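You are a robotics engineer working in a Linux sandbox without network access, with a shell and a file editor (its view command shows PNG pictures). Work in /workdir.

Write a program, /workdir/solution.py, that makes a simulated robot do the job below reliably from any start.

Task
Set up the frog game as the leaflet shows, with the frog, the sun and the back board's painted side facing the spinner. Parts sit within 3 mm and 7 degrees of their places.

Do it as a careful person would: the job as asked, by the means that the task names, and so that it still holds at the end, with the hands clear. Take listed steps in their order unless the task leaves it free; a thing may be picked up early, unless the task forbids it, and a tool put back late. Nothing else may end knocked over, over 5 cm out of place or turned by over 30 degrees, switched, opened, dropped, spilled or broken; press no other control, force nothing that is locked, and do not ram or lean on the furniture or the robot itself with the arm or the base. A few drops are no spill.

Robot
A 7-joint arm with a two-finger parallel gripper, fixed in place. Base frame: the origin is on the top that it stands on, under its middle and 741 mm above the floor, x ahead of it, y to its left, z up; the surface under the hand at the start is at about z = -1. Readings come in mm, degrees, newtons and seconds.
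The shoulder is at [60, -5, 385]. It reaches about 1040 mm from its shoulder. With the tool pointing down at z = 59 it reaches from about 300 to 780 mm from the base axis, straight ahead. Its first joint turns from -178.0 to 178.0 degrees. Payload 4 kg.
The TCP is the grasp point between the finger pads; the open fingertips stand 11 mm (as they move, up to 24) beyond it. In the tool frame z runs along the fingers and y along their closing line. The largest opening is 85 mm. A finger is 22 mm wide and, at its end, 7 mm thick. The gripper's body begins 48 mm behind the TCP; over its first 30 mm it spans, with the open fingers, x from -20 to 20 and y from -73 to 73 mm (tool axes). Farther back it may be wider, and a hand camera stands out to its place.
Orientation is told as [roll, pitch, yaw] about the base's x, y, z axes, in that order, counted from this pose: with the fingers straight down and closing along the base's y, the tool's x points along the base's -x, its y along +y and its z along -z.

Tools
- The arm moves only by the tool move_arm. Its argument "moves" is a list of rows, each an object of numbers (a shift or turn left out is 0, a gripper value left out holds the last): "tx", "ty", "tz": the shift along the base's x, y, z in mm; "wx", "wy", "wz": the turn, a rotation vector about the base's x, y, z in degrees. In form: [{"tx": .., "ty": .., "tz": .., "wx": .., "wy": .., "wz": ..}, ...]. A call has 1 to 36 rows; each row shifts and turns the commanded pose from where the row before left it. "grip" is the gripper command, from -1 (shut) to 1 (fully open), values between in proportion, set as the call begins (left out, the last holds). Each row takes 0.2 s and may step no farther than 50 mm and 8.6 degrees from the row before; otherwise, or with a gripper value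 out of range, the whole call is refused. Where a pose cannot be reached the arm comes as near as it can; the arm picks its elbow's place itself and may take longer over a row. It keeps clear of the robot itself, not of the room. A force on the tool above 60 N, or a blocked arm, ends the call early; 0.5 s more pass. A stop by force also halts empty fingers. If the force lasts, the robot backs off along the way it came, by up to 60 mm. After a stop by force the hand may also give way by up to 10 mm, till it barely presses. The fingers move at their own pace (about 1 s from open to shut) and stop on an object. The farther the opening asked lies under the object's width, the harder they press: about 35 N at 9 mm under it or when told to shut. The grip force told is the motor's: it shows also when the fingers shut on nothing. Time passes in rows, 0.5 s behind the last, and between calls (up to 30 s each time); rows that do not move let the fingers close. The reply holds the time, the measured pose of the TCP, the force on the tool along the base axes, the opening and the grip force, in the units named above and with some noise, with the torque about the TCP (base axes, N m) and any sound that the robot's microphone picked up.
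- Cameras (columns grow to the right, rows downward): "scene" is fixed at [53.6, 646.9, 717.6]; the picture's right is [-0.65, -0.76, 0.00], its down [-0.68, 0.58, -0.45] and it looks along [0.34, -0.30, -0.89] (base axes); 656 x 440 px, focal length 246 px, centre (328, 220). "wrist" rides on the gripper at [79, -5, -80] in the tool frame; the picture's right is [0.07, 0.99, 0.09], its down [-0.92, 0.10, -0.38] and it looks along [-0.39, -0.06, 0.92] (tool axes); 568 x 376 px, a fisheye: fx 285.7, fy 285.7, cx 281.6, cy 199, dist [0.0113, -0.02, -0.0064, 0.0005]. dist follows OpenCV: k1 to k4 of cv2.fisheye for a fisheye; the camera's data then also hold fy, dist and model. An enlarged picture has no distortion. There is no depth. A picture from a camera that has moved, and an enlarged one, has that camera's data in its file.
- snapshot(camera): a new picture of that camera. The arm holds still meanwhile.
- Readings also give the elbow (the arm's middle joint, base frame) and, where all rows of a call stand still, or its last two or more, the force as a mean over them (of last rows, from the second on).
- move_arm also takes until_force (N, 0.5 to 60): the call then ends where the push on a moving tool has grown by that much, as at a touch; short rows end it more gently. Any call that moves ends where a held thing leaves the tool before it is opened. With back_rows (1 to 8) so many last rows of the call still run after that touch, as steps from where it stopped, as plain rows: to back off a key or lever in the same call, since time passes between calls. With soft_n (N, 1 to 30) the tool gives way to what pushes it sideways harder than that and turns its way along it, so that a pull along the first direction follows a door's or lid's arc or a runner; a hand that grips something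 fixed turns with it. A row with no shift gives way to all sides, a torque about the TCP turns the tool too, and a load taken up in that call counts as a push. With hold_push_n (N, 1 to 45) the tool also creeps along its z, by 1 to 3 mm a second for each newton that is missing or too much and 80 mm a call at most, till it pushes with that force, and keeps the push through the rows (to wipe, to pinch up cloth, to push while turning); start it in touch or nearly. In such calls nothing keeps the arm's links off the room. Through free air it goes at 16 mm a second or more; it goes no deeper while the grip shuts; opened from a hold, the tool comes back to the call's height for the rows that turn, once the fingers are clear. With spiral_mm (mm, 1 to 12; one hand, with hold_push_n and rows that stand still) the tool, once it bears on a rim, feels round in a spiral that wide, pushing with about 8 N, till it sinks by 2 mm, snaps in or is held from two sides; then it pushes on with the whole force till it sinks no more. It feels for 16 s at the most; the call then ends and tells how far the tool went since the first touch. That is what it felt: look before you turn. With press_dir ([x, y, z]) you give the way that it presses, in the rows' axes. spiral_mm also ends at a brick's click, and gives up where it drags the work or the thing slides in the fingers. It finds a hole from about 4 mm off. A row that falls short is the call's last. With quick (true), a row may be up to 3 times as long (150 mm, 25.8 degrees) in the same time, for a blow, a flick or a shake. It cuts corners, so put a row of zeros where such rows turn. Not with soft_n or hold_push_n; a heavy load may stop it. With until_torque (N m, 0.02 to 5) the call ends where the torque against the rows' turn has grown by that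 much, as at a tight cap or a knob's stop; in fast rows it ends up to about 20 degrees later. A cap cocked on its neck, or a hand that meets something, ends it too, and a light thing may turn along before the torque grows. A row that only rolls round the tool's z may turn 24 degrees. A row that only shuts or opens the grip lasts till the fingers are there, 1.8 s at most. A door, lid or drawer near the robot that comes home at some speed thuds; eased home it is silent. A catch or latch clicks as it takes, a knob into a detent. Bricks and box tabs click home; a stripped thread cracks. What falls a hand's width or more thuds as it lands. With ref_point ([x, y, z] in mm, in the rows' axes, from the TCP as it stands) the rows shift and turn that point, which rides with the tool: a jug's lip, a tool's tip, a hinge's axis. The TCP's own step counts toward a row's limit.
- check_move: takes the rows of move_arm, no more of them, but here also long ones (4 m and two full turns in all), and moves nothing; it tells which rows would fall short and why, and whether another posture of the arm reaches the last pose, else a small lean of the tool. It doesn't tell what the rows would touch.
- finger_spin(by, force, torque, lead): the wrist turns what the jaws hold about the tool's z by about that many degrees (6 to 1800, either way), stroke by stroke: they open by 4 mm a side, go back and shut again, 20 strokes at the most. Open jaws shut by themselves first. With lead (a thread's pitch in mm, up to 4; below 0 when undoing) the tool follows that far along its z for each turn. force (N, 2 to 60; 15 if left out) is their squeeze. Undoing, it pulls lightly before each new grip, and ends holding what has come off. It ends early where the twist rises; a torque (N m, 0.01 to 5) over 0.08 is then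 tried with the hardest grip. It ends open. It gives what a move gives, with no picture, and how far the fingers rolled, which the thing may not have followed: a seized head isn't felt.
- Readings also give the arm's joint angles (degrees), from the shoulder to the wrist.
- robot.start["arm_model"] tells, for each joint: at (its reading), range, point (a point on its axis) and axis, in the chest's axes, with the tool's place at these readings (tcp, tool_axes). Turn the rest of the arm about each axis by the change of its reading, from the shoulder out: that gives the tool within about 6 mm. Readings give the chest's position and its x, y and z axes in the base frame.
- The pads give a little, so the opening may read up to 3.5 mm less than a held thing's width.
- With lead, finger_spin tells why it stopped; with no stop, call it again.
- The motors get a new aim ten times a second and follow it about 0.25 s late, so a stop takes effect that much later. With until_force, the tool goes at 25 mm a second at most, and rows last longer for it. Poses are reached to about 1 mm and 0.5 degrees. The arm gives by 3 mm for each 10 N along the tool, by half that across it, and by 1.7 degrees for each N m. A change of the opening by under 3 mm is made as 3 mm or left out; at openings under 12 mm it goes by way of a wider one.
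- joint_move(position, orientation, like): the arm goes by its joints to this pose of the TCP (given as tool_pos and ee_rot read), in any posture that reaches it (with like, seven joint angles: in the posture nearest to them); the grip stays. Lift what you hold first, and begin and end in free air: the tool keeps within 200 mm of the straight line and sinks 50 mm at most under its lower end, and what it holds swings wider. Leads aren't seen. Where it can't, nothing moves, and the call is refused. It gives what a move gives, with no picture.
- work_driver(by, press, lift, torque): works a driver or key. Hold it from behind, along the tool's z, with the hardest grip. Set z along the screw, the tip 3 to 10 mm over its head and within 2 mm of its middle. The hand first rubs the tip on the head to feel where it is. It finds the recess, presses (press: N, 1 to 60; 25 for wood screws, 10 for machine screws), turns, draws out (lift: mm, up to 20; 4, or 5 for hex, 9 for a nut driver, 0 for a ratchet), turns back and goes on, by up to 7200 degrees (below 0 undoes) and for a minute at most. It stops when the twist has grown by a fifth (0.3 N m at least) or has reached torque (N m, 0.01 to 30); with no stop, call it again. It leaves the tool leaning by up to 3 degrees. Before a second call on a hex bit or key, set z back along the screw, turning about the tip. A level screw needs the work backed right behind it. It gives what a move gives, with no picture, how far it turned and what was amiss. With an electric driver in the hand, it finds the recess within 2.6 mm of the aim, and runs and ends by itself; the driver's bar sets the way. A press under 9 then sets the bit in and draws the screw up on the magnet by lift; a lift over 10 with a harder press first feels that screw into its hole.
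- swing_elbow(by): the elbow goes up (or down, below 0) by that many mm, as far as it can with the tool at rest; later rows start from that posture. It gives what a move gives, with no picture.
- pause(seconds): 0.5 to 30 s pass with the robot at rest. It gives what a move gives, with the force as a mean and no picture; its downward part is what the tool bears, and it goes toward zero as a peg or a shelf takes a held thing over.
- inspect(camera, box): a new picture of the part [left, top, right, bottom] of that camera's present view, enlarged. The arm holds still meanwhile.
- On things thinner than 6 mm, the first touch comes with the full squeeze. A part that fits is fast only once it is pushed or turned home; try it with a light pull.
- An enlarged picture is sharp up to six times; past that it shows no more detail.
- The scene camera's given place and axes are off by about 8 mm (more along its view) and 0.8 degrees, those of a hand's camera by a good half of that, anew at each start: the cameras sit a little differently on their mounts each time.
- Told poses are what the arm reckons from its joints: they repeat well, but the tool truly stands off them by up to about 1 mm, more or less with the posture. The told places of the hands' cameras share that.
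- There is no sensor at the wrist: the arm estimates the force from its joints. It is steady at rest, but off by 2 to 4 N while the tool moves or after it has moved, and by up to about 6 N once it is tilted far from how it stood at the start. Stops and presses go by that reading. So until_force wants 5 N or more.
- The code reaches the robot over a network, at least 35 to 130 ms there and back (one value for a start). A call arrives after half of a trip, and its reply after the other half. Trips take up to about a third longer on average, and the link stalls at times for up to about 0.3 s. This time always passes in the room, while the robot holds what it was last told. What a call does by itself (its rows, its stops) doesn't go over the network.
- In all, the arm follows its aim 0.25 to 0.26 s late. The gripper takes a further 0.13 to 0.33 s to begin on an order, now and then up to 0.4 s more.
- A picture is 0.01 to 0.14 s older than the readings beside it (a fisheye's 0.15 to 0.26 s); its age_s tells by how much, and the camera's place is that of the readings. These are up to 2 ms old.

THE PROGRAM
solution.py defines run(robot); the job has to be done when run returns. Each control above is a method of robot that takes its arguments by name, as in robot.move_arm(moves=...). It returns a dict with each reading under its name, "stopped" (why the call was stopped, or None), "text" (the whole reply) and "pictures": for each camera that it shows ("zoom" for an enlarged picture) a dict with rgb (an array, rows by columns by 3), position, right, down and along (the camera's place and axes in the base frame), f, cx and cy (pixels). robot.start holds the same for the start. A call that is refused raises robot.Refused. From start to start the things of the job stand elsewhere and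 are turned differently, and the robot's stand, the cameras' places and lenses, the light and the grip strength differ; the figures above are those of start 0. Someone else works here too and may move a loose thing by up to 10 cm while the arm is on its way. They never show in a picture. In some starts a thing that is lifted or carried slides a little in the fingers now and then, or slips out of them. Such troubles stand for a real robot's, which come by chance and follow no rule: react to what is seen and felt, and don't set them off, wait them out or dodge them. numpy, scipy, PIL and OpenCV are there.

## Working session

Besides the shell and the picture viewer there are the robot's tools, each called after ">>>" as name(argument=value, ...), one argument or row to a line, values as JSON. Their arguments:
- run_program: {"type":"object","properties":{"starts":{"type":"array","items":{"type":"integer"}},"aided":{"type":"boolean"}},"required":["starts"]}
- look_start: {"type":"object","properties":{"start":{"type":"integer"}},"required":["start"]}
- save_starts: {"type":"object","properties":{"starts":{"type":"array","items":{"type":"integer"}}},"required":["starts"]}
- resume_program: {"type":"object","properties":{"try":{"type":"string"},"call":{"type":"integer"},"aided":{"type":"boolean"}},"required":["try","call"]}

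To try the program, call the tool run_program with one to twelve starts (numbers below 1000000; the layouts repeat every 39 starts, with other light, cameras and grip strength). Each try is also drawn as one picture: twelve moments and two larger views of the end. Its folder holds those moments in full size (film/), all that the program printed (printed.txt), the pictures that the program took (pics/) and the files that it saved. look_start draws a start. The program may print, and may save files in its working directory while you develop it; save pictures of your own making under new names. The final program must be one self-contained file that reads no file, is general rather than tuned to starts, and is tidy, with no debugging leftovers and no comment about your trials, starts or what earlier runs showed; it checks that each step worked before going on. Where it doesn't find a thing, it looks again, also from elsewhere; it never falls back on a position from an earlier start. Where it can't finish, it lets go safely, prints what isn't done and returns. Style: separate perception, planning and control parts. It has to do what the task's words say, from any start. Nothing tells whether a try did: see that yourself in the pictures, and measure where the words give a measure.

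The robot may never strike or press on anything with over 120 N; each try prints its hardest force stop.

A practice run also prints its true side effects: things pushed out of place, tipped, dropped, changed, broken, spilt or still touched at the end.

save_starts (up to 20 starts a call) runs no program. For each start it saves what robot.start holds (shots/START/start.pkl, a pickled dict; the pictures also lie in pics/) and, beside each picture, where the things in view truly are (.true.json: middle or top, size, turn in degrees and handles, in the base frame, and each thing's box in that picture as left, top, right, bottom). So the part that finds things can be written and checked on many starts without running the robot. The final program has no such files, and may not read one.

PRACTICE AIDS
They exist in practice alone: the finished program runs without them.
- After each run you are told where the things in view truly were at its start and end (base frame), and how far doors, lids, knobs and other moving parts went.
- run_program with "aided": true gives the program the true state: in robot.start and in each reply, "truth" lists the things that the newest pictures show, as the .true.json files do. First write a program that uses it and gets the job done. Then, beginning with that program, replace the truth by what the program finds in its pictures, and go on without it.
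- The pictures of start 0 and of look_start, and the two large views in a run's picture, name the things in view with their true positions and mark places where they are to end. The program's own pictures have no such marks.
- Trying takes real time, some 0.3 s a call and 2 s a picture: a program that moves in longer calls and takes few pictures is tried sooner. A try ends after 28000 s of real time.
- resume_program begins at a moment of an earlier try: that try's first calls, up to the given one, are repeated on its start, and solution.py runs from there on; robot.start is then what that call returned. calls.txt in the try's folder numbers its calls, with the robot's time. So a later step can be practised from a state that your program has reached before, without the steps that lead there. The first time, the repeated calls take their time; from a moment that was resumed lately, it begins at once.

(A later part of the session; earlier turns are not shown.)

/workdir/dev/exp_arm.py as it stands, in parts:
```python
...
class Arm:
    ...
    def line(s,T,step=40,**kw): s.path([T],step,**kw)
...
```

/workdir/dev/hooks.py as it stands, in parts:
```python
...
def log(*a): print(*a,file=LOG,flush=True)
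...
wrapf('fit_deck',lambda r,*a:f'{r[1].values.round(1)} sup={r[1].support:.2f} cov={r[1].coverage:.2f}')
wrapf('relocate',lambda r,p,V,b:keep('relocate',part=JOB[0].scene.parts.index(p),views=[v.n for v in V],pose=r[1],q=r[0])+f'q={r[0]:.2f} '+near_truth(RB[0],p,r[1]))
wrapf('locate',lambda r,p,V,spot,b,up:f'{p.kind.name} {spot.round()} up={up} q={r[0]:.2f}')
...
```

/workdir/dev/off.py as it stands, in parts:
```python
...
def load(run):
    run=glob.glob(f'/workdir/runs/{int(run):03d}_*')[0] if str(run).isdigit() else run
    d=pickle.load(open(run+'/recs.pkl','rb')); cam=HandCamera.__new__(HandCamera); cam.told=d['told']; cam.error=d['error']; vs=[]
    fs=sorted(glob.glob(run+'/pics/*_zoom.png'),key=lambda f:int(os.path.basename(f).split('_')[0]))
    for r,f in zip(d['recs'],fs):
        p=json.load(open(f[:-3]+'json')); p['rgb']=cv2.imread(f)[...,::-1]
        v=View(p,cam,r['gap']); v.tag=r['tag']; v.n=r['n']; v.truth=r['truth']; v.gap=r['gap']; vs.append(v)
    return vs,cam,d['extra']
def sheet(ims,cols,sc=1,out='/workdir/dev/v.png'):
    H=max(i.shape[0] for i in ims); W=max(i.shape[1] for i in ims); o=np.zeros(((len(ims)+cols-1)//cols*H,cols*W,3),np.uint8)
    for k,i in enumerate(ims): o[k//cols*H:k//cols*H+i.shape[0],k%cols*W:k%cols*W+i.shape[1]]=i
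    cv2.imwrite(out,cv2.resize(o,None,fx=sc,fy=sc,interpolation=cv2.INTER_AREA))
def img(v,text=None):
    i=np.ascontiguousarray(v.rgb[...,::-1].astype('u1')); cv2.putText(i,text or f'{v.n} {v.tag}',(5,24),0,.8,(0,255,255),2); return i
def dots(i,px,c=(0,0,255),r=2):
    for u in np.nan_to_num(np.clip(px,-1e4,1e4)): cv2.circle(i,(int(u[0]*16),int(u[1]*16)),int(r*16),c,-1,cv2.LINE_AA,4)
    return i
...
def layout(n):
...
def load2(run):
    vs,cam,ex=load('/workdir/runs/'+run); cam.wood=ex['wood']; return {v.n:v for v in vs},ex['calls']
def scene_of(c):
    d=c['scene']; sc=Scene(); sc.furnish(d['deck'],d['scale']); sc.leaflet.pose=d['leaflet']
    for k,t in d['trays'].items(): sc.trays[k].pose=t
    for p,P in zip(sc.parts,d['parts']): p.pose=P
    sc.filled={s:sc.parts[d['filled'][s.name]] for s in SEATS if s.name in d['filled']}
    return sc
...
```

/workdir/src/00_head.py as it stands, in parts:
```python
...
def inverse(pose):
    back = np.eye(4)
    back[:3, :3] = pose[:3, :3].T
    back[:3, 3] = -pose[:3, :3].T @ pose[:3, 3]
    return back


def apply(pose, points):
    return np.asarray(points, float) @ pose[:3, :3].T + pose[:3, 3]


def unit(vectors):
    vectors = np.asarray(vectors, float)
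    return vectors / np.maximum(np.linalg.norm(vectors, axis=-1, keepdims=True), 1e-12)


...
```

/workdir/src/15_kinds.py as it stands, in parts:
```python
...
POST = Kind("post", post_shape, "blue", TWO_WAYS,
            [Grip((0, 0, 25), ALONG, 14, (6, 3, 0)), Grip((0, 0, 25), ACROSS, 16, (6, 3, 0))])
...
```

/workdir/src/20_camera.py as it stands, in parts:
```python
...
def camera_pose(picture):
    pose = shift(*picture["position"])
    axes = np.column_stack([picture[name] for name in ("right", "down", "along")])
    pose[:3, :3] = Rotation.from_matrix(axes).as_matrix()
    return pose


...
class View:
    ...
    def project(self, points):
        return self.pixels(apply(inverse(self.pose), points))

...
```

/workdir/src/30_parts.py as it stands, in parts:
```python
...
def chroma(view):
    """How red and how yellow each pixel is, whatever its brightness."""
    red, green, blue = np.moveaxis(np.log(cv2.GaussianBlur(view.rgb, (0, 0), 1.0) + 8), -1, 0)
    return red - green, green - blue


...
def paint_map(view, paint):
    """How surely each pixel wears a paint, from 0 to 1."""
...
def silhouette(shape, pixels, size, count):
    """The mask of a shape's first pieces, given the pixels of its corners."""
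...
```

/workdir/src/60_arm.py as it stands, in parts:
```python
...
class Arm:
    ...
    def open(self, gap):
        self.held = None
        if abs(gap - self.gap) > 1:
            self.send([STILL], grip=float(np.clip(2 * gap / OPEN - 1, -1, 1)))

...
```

```bash
cd /workdir && for s in 0 4 8 21 12 13; do echo "== $s"; grep -E '^(= (lower|press_home|fill|review)|!)' runs/014_start$s/log.txt | sed 's/^= //; s/ None//; s/  */ /g' | awk '/^lower/{l=$0;next} /^press/{p=$0;next} {print l" | "p" | "$0; l="";p=""}' | cut -c1-190; done
```

```text
== 0
lower [ 0.5 0.4 -0.4 0. -0.3 -0. ] | press_home True [ 0.5 0.4 -0.4 0. -0.3 -0. ] | fill frog miss [0.9 0.2]
lower [ 0.3 -0.3 -1. -0.3 -0.1 0.2] | press_home True [ 0.3 -0.3 -1. -0.3 -0.1 0.2] | fill left post miss [0.3 0.4]
lower [-0.3 -0. -0.1 0.3 0.1 0.2] | press_home True [-0.3 -0. -0.1 0.3 0.1 0.2] | fill right post miss [1. 0.6]
lower [ 0.7 0.3 -0.1 -0.4 -0.1 0.2] |  | ! pick failed #199: it has moved
 |  | ! fill failed #199: it has moved
 |  | review ['frog', 'left post', 'right post']
lower [-0.3 -0.4 -2.1 0. -0.1 0.2] | press_home True [-0.1 -0.4 -1.3 0. -0. 0.1] | fill spinner miss [1.3 0.8]
lower [-1.1 0.6 1.1 -0. 0.4 0.1] | press_home True [-1.1 0.6 1.1 -0. 0.4 0.1] | fill left bridge miss [1.6 0.3]
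lower [ 0. -0.3 -0.4 0.2 0.3 -0.3] | press_home True [ 0. -0.3 -0.4 0.2 0.3 -0.3] | fill right bridge miss [1.7 0.1]
lower [ 0.1 0.8 0.6 -0.1 -0.1 -0.1] | press_home True [ 0.1 0.8 0.6 -0.1 -0.1 -0.1] | fill back board miss [1.3 0.2]
lower [-0.1 -0.1 -0.8 -0.1 -0.2 -0.3] | press_home True [-0.1 -0.1 -0.8 -0.1 -0.2 -0.3] | fill sun miss [1.2 0.7]
 |  | review ['frog', 'left post', 'right post', 'spinner', 'left bridge', 'right bridge', 'back board', 'sun']
== 4
lower [-0.4 1.1 1. 0.8 -0. 0. ] | press_home True [-0.4 1.1 1. 0.8 -0. 0. ] | fill frog miss [0.7 1.7]
lower [-0.6 -0. 0.3 0. -0.1 0. ] | press_home True [-0.6 -0. 0.3 0. -0.1 0. ] | fill left post miss [0.6 0.2]
lower [ 0.4 -0.5 -0.1 -0.2 -0.1 -0.2] | press_home True [ 0.4 -0.5 -0.1 -0.2 -0.1 -0.2] | fill right post miss [0.8 0.1]
lower [ 0.8 -0.4 -0.3 -0.2 -0.2 0.2] | press_home True [ 0. -0. -0. 0. 0.2 0.1] | fill spinner miss [0.9 0.1]
lower [ 0.7 -0.5 1.3 -0.1 -0.3 0. ] | press_home True [ 0.7 -0.5 1.3 -0.1 -0.3 0. ] | fill left bridge miss [0.8 0. ]
lower [ 0.2 0.1 1.3 -0.1 -0.4 0.2] | press_home True [ 0.2 0.1 1.3 -0.1 -0.4 0.2] | fill right bridge miss [0.3 0.4]
lower [-1. 0.5 0.5 -0.2 0. 0. ] | press_home True [-1. 0.5 0.5 -0.2 0. 0. ] | fill back board miss [0.7 0.1]
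lower [ 0.1 0. -0.1 -0. -0.1 -0. ] | press_home True [ 0.1 0. -0.1 -0. -0.1 -0. ] | fill sun miss [0.6 0.3]
 |  | review ['frog', 'left post', 'right post', 'spinner', 'left bridge', 'right bridge', 'back board', 'sun']
== 8
lower [-0.4 0.5 14.1 -0. -0. 0.1] | press_home True [-1. 1.2 0.7 1. 0.5 0.7] | fill frog miss [1.5 0.4]
lower [ 0.5 0.2 -1.4 0. -0.1 -0.4] | press_home True [ 0.5 0.2 -1.4 0. -0.1 -0.4] | fill left post miss [0.4 0.4]
lower [-0.7 0.4 -0.9 -0.3 0.1 0.4] | press_home True [-0.7 0.4 -0.9 -0.3 0.1 0.4] | fill right post miss [0.9 0.1]
lower [ 0.8 0.2 -1.3 -0.2 0.1 0.2] | press_home True [-0.2 -0.3 0.1 -0.2 0.1 0.1] | fill spinner miss [1.4 0.5]
lower [ 1. -0.1 1.7 0.1 -0.4 0. ] | press_home True [ 1. -0.1 1.7 0.1 -0.4 0. ] | fill left bridge miss [0.2 0.3]
lower [ 0. -0.1 0.1 -0.1 -0.4 -0.2] | press_home True [ 0. -0.1 0.1 -0.1 -0.4 -0.2] | fill right bridge miss [0.6 0.3]
lower [ 1. 0.1 3. 0. -0.2 0. ] | press_home True [ 1. 0.1 3. 0. -0.2 0. ] | fill back board miss [1. 0.1]
lower [ 0.4 -0.5 -1.4 -0.3 -0.4 0.2] | press_home True [ 0.4 -0.5 -1.4 -0.3 -0.4 0.2] | fill sun miss [0.5 0.1]
 |  | review ['frog', 'left post', 'right post', 'spinner', 'left bridge', 'right bridge', 'back board', 'sun']
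== 21
lower [-1.2 -0.1 0.2 -0.4 0.5 -0. ] | press_home True [-1.2 -0.1 0.2 -0.4 0.5 -0. ] | fill frog miss [0.8 1.1]
lower [-1. 0.3 -0.2 -0.1 0.2 0.2] | press_home True [-1. 0.3 -0.2 -0.1 0.2 0.2] | fill left post miss [0.8 0.3]
lower [ 0.9 -0.3 -0.7 0.3 -0.2 -0. ] | press_home True [ 0.9 -0.3 -0.7 0.3 -0.2 -0. ] | fill right post miss [0.7 0. ]
lower [ 0.2 0.4 -0.7 -0.1 0.1 -0.3] | press_home True [ 0.2 0.4 -0.7 -0.1 0.1 -0.3] | fill spinner miss [1.6 0.3]
lower [ 0.8 -0.4 1.2 -0.1 -0.4 0. ] | press_home True [ 0.8 -0.4 1.2 -0.1 -0.4 0. ] | fill left bridge miss [0.8 0.5]
lower [-0.6 0.1 -0.1 -0.1 -0.1 -0.1] | press_home True [-0.6 0.1 -0.1 -0.1 -0.1 -0.1] | fill right bridge miss [0.9 0.2]
lower [-1. 0.7 -0.7 0.3 0.1 -0.1] | press_home True [-1. 0.7 -0.7 0.3 0.1 -0.1] | fill back board miss [0.7 0.1]
lower [-0.5 0.2 -0.4 -0.1 -0.2 0.3] | press_home True [-0.5 0.2 -0.4 -0.1 -0.2 0.3] | fill sun miss [0.9 0.2]
 |  | review ['frog', 'left post', 'right post', 'spinner', 'left bridge', 'right bridge', 'back board', 'sun']
== 12
lower [-0.2 0.8 0.2 0.3 0.1 0.1] | press_home True [-0.2 0.8 0.2 0.3 0.1 0.1] | fill frog miss [1. 0.4]
lower [-0. -0.1 -0.3 -0.1 0.3 0. ] | press_home True [-0. -0.1 -0.3 -0.1 0.3 0. ] | fill left post miss [0.5 0.3]
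lower [ 0.2 0. 0.2 -0.1 -0.2 0.2] | press_home True [ 0.2 0. 0.2 -0.1 -0.2 0.2] | fill right post miss [0.7 0.1]
lower [ 0.4 -0.6 -0.4 -0. 0. 0.1] | press_home True [-0.4 -0.1 -0.7 -0. 0. 0.1] | fill spinner miss [1.5 0.8]
lower [ 0.8 -0.5 1.1 0.1 -0.3 0. ] | press_home True [ 0.8 -0.5 1.1 0.1 -0.3 0. ] | fill left bridge miss [1. 0.6]
lower [ 0.5 0.1 1.4 0. -0. -0.1] | press_home True [ 0.5 0.1 1.4 0. -0. -0.1] | fill right bridge miss [0.6 0.1]
lower [-1.3 0.4 -0.2 -0.1 0.3 0.1] | press_home True [-1.3 0.4 -0.2 -0.1 0.3 0.1] | fill back board miss [1.1 0.1]
lower [ 0.1 -0.1 -0.4 -0. -0.4 -0. ] | press_home True [ 0.1 -0.1 -0.4 -0. -0.4 -0. ] | fill sun miss [1.2 0.1]
 |  | review ['frog', 'left post', 'right post', 'spinner', 'left bridge', 'right bridge', 'back board', 'sun']
== 13
lower [ 0.3 -0.2 1.4 -0.4 -0.1 0.4] | press_home True [ 0.3 -0.2 1.4 -0.4 -0.1 0.4] | fill frog miss [0.5 0.1]
lower [ 0.1 -0.5 -0.3 -0.3 -0. 0.3] | press_home True [ 0.1 -0.5 -0.3 -0.3 -0. 0.3] | fill left post miss [0.2 0.5]
lower [ 0.5 -0.2 1.6 -0.2 -0.1 -0.1] | press_home True [ 0.5 -0.2 1.6 -0.2 -0.1 -0.1] | fill right post miss [1. 0.2]
lower [ 0.5 -0.2 -0.5 -0.2 -0.1 -0. ] | press_home True [-0.3 -0.1 -0.3 -0.1 0.4 -0. ] | fill spinner miss [1. 0.4]
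lower [ 0.9 -0.1 1.5 0.2 -0.5 -0. ] | press_home True [ 0.9 -0.1 1.5 0.2 -0.5 -0. ] | fill left bridge miss [0.6 0. ]
lower [0.1 0.5 0.5 0.3 0.1 0.1] | press_home True [0.1 0.5 0.5 0.3 0.1 0.1] | fill right bridge miss [0.3 0.1]
 |  | ! fill failed #516: the back board is nowhere to be seen
```

```bash
cd /workdir/dev && cat > t10.py <<'EOF'
from off import *
ims=[]
for run in sys.argv[1:]:
    V,C=load2(run); c=[c for c in C if c['kind']=='stock'][0]
    print(run,V[c['views'][0]].camera.wood)
    for n in c['views']:
        v=V[n]; ims+=[img(v),cv2.cvtColor((paint_map(v,'brown')*255).astype('u1'),cv2.COLOR_GRAY2BGR)]
sheet(ims,6,.45)
EOF
python3 t10.py 014_start13 014_start4 014_start8 014_start21
```

```text
014_start13 [0.41 0.31]
014_start4 [0.04 0.45]
014_start8 [0.23 0.36]
014_start21 [0.22 0.26]
```

View /workdir/dev/v.png

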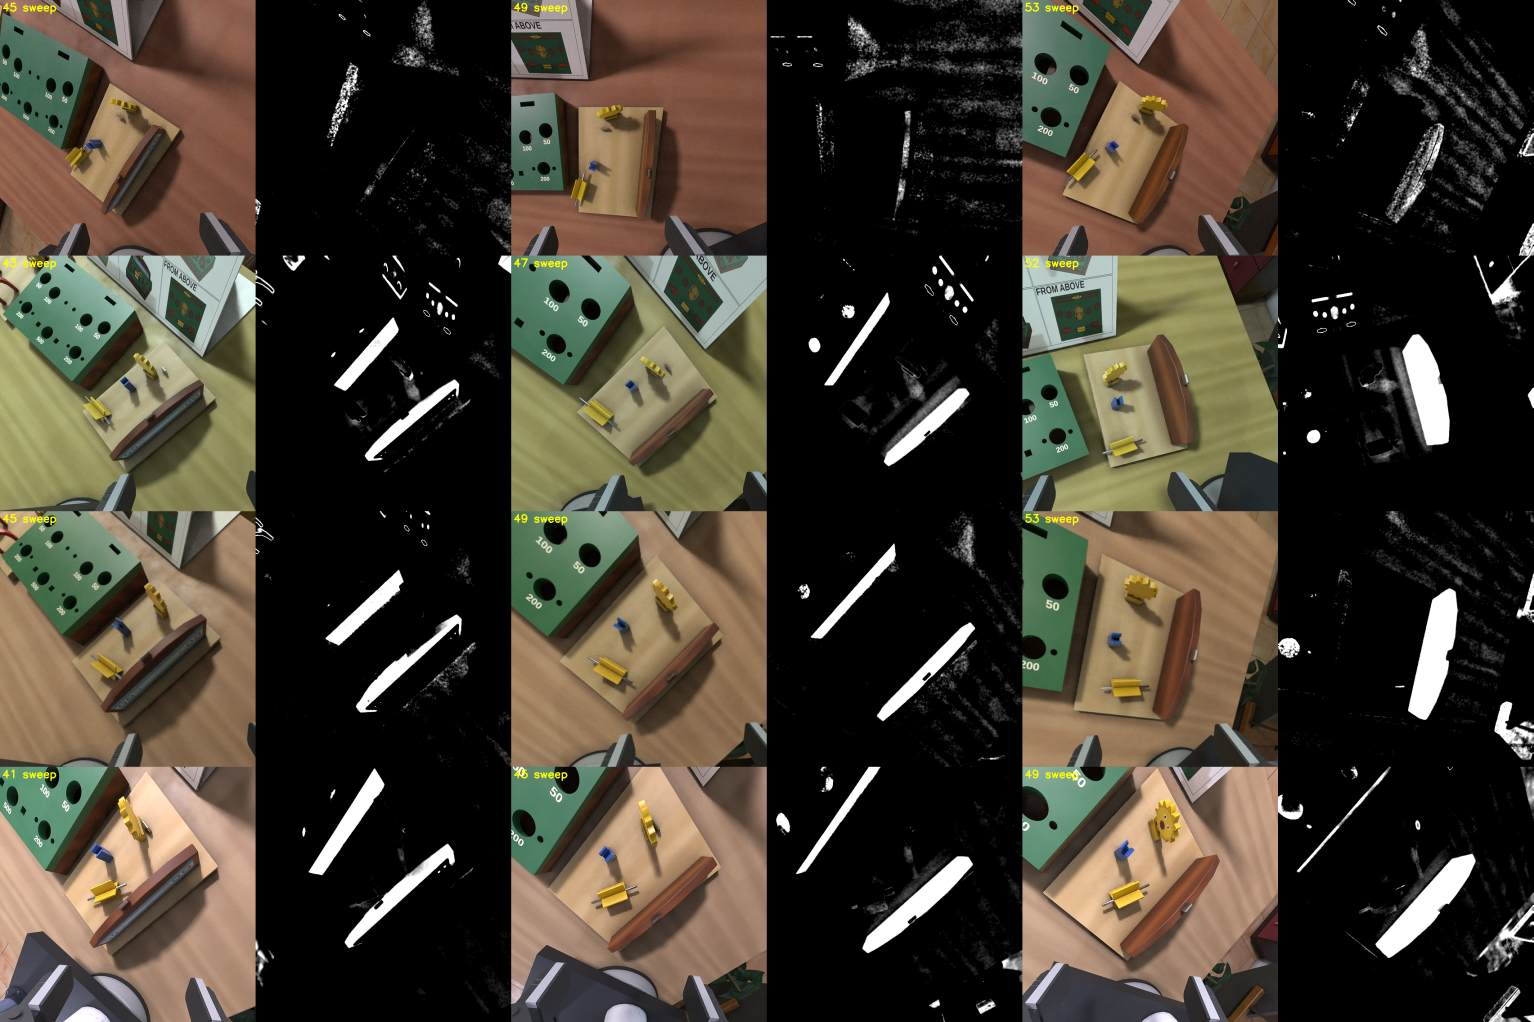

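```bash
cd /workdir/dev && ls ../shots | tr '\n' ' '; ls ../shots/5 ../shots/5/pics; cat > t11.py <<'EOF'
from off import *
import matplotlib; matplotlib.use('Agg')
EOF
python3 t11.py; python3 -c "
import json;print(json.load(open('/workdir/shots/5/pics/000_wrist.json')))"
```

```text
0 1 10 11 12 13 14 15 16 17 18 19 2 20 21 22 23 24 25 26 27 28 29 3 30 31 32 33 34 35 36 37 38 39 4 5 6 7 8 9 ../shots/5:
pics
start.pkl

../shots/5/pics:
000_scene.json
000_scene.png
000_scene.true.json
000_wrist.json
000_wrist.png
000_wrist.true.json
{'position': [416.7, 252.6, 393.6], 'right': [0.0624, 0.997, 0.0466], 'down': [0.9333, -0.0749, 0.3513], 'along': [0.3537, 0.0216, -0.9351], 'f': 268.8, 'cx': 290.3, 'cy': 178.0, 'fy': 268.8, 'dist': [0.0029, -0.0147, -0.0058, -0.0002], 'model': 'fisheye', 'age_s': 0.227}Traceback (most recent call last):
  File "/workdir/dev/t11.py", line 2, in <module>
    import matplotlib; matplotlib.use('Agg')
    ^^^^^^^^^^^^^^^^^
ModuleNotFoundError: No module named 'matplotlib'
```

>>> save_starts(
  starts=[52,91,130,169,43,82,121,160,208,247,286,325,364,403,442,481,520,559,598,637],
)

```text
shots/52: start.pkl, pics/000_scene.true.json, pics/000_wrist.true.json
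shots/91: start.pkl, pics/000_scene.true.json, pics/000_wrist.true.json
shots/130: start.pkl, pics/000_scene.true.json, pics/000_wrist.true.json
shots/169: start.pkl, pics/000_scene.true.json, pics/000_wrist.true.json
shots/43: start.pkl, pics/000_scene.true.json, pics/000_wrist.true.json
shots/82: start.pkl, pics/000_scene.true.json, pics/000_wrist.true.json
shots/121: start.pkl, pics/000_scene.true.json, pics/000_wrist.true.json
shots/160: start.pkl, pics/000_scene.true.json, pics/000_wrist.true.json
shots/208: start.pkl, pics/000_scene.true.json, pics/000_wrist.true.json
shots/247: start.pkl, pics/000_scene.true.json, pics/000_wrist.true.json
shots/286: start.pkl, pics/000_scene.true.json, pics/000_wrist.true.json
shots/325: start.pkl, pics/000_scene.true.json, pics/000_wrist.true.json
shots/364: start.pkl, pics/000_scene.true.json, pics/000_wrist.true.json
shots/403: start.pkl, pics/000_scene.true.json, pics/000_wrist.true.json
shots/442: start.pkl, pics/000_scene.true.json, pics/000_wrist.true.json
shots/481: start.pkl, pics/000_scene.true.json, pics/000_wrist.true.json
shots/520: start.pkl, pics/000_scene.true.json, pics/000_wrist.true.json
shots/559: start.pkl, pics/000_scene.true.json, pics/000_wrist.true.json
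shots/598: start.pkl, pics/000_scene.true.json, pics/000_wrist.true.json
shots/637: start.pkl, pics/000_scene.true.json, pics/000_wrist.true.json
```

```bash
cd /workdir/dev && cat > t11.py <<'EOF'
from off import *
ims=[]
for n in list(range(40))+[52,91,130,169,208,247,286,325,43,82,121,160]:
    i=cv2.imread(f'/workdir/shots/{n}/pics/000_wrist.png'); cv2.putText(i,str(n),(5,40),0,1.4,(0,255,255),3); ims.append(i)
sheet(ims,7,.38)
EOF
python3 t11.py
```

```text
(no output)
```

View /workdir/dev/v.png

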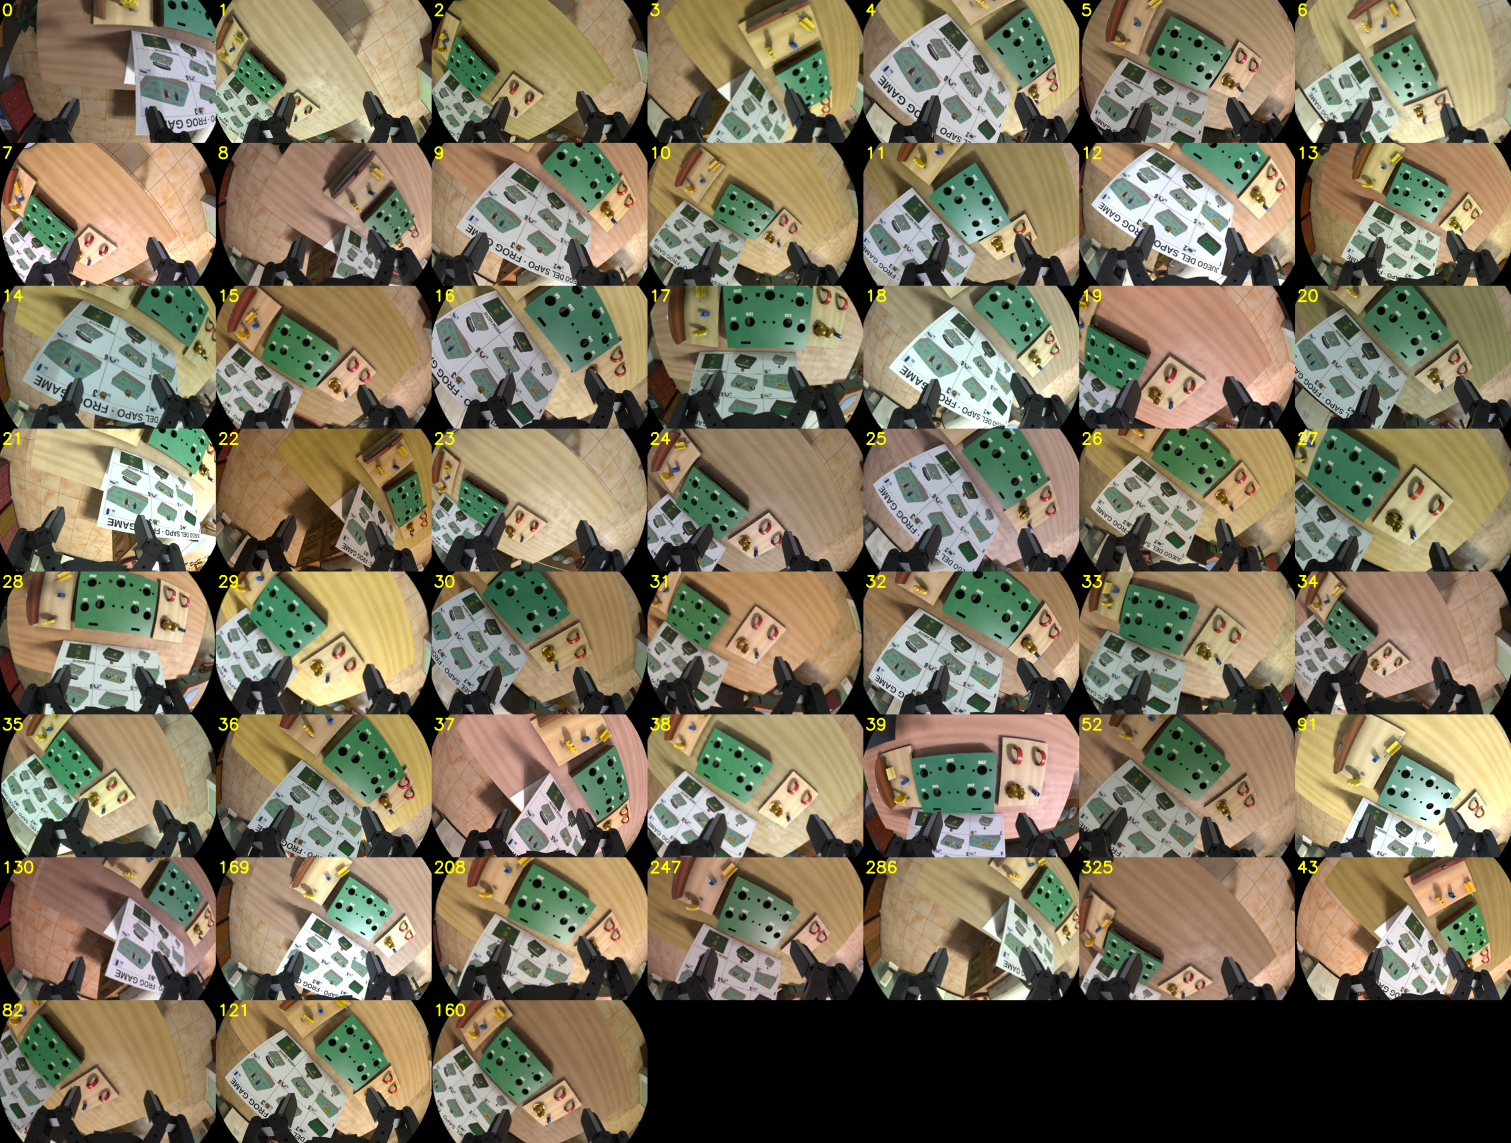

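```bash
cd /workdir/dev && cat > t12.py <<'EOF'
from off import *
def fish(p,X):
    r=apply(inverse(camera_pose(p)),X); a=np.arctan2(np.hypot(r[:,0],r[:,1]),r[:,2]); b=a*(1+sum(k*a**(2*i+2) for i,k in enumerate(p['dist'])))
    return np.array([p['cx'],p['cy']])-.5+p['f']*b[:,None]*unit(r[:,:2]),a
rows=[]
for n in sorted(map(int,os.listdir('/workdir/shots'))):
    try: sc=layout(n)
    except Exception as e: continue
    p=json.load(open(f'/workdir/shots/{n}/pics/000_wrist.json')); im=cv2.imread(f'/workdir/shots/{n}/pics/000_wrist.png')[...,::-1].astype('f4')
    L=np.log(cv2.GaussianBlur(im,(0,0),.6)+8); R=L[...,0]-L[...,1]; Y=L[...,1]-L[...,2]; size=np.array(im.shape[1::-1]); bright=im.max(2)>55
    def mask(t,cnt=None):
        px,a=fish(p,t.corners)
        if a.max()>1.05: return np.zeros(im.shape[:2],bool)
        return silhouette(t.shape,px,size,t.shape.painted)>0
    o={}
    g=apply(sc.ground,[(x,y,0) for x in range(-450,451,20) for y in list(range(-260,-170,15))]+[(x,y,0) for x in (-450,-420,420,450) for y in range(-170,150,15)]); px,a=fish(p,g); ok=(a<1)&np.all((px>0)&(px<size-1),1); c,r=px[ok].astype(int).T; k=bright[r,c]
    if k.sum()>5: o['table']=(np.median(R[r,c][k]),np.median(Y[r,c][k]))
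    for s,t in sc.trays.items():
        m=mask(t)&bright
        if m.sum()>800: o[f'tray{s}']=(np.median(R[m]),np.median(Y[m]))
    for q in sc.parts:
        m=mask(q)
        if m.sum()<60 or (m&bright).sum()<.6*m.sum() or q.kind is POST: continue
        m=cv2.dilate(m.astype('u1'),np.ones((7,7)))>0
        key=(Y if q.kind.paint=='gold' else R)[m]; sel=key>np.percentile(key,80)
        o[q.kind.name]=(np.median(R[m][sel]),np.median(Y[m][sel]))
    rows.append((n,o))
K=['table','tray1','tray-1','back board','bridge','sun','spinner','frog']
im=np.full((800,800,3),255,'u1'); col={'table':(0,0,0),'tray1':(160,160,160),'tray-1':(200,160,120),'back board':(20,70,140),'bridge':(0,0,255),'sun':(0,200,230),'spinner':(0,200,0),'frog':(200,0,200)}
P=lambda r,y:(int(100+r*450),int(720-y*450))
for t in np.arange(0,1.6,.25): cv2.line(im,P(t,-.1),P(t,1.6),(230,230,230)); cv2.line(im,P(-.2,t),P(1.6,t),(230,230,230)); cv2.putText(im,f'{t}',P(t,-.13),0,.45,(0,0,0)); cv2.putText(im,f'{t}',P(-.2,t),0,.45,(0,0,0))
for n,o in rows:
    for k,v in o.items(): cv2.putText(im,str(n),P(*v),0,.35,col[k],1,cv2.LINE_AA)
for i,k in enumerate(K): cv2.putText(im,k,(660,20+18*i),0,.5,col[k],1,cv2.LINE_AA)
cv2.imwrite('v.png',im)
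EOF
python3 t12.py
```

```text
Traceback (most recent call last):
  File "/workdir/dev/t12.py", line 22, in <module>
    m=mask(q)
  File "/workdir/dev/t12.py", line 12, in mask
    px,a=fish(p,t.corners)
                ^^^^^^^^^
  File "/workdir/src/10_models.py", line 139, in corners
    return apply(self.pose, self.shape.corners)
  File "/workdir/src/00_head.py", line 64, in apply
    return np.asarray(points, float) @ pose[:3, :3].T + pose[:3, 3]
                                       ~~~~^^^^^^^^
TypeError: 'NoneType' object is not subscriptable
```

View /workdir/dev/v.png

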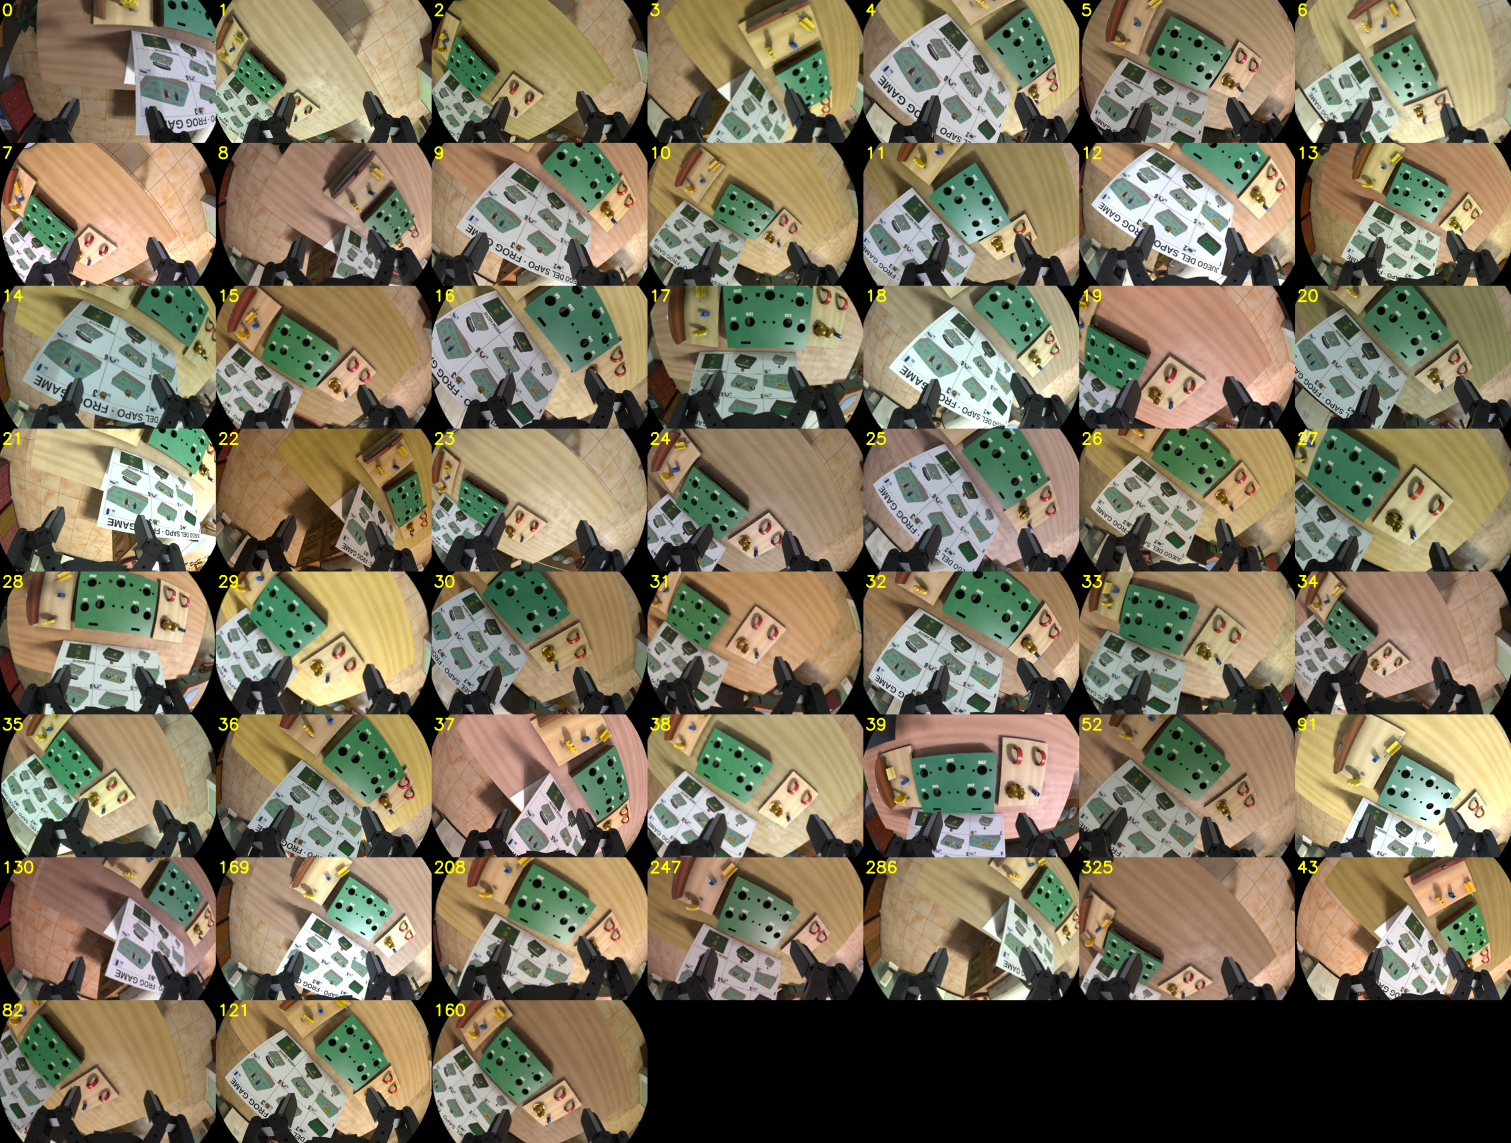

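```bash
cd /workdir/dev && sed -i 's/^        m=mask(q)$/        if q.pose is None: continue\n        m=mask(q)/' t12.py && python3 t12.py && echo ok
```

```text
ok
```

View /workdir/dev/v.png

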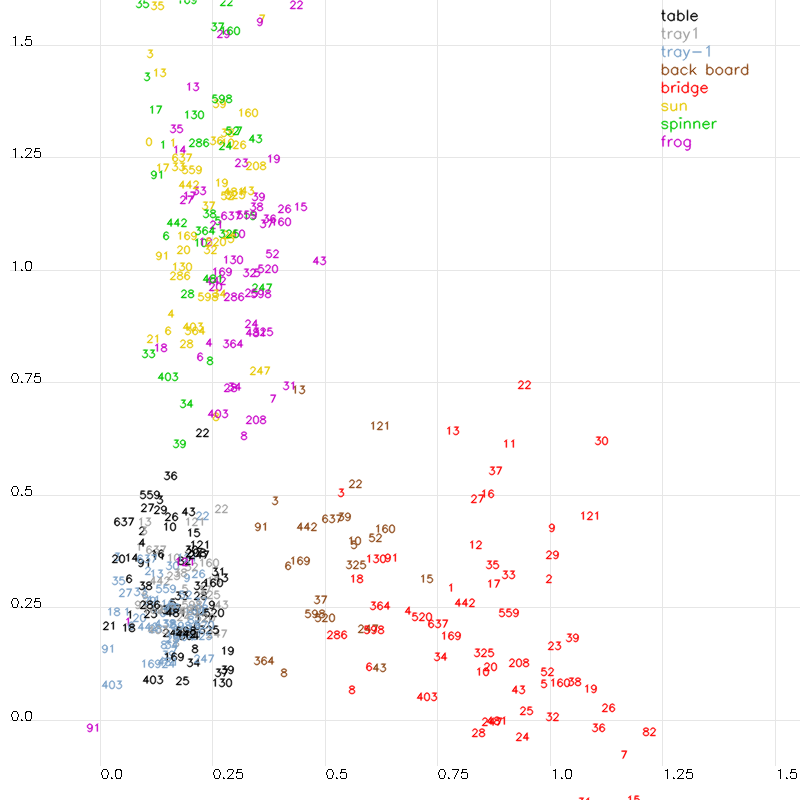

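```bash
cd /workdir/dev && cat > t13.py <<'EOF'
from off import *
ims=[]
col={'back board':(20,70,160),'bridge':(0,0,255),'sun':(0,200,230),'spinner':(0,200,0),'frog':(200,0,200),'post':(255,0,0)}
P=lambda r,y:np.c_[130+r*170,330-y*170]
for run in sys.argv[1:]:
    V,C=load2(run); im=np.full((400,400,3),255,'u1'); rng=np.random.default_rng(0)
    for t in (0,.5,1): cv2.line(im,(int(130+t*170),0),(int(130+t*170),400),(220,220,220)); cv2.line(im,(0,int(330-t*170)),(400,int(330-t*170)),(220,220,220))
    S=[c for c in C if c['kind']=='stock'][:2]
    done=set()
    for c in C:
        if c['kind']=='relocate' and c['part'] not in done:
            done.add(c['part']); p=scene_of(c).parts[c['part']]
            for n in c['views']:
                v=V[n]; R,Y=chroma(v); m=cv2.erode(silhouette(p.shape,v.project(apply(c['pose'],p.shape.corners)),v.size,p.shape.painted),np.ones((9,9)))>0
                k=rng.choice(m.sum(),120); dots(im,P(R[m][k],Y[m][k]),col[p.kind.name],.7)
                m=cv2.dilate(m.astype('u1'),np.ones((25,25)))==0; k=rng.choice(m.sum(),60); dots(im,P(R[m][k],Y[m][k]),(170,170,170),.7)
    for c in S:
        for n in c['views']:
            R,Y=chroma(V[n]); k=rng.choice(R.size,150); dots(im,P(R.ravel()[k],Y.ravel()[k]),(0,0,0),.7)
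    cv2.putText(im,run,(5,20),0,.6,(0,0,0)); ims.append(im)
sheet(ims,3,1)
EOF
python3 t13.py 014_start{0,4,8,12,13,21} && echo ok
```

```text
ok
```

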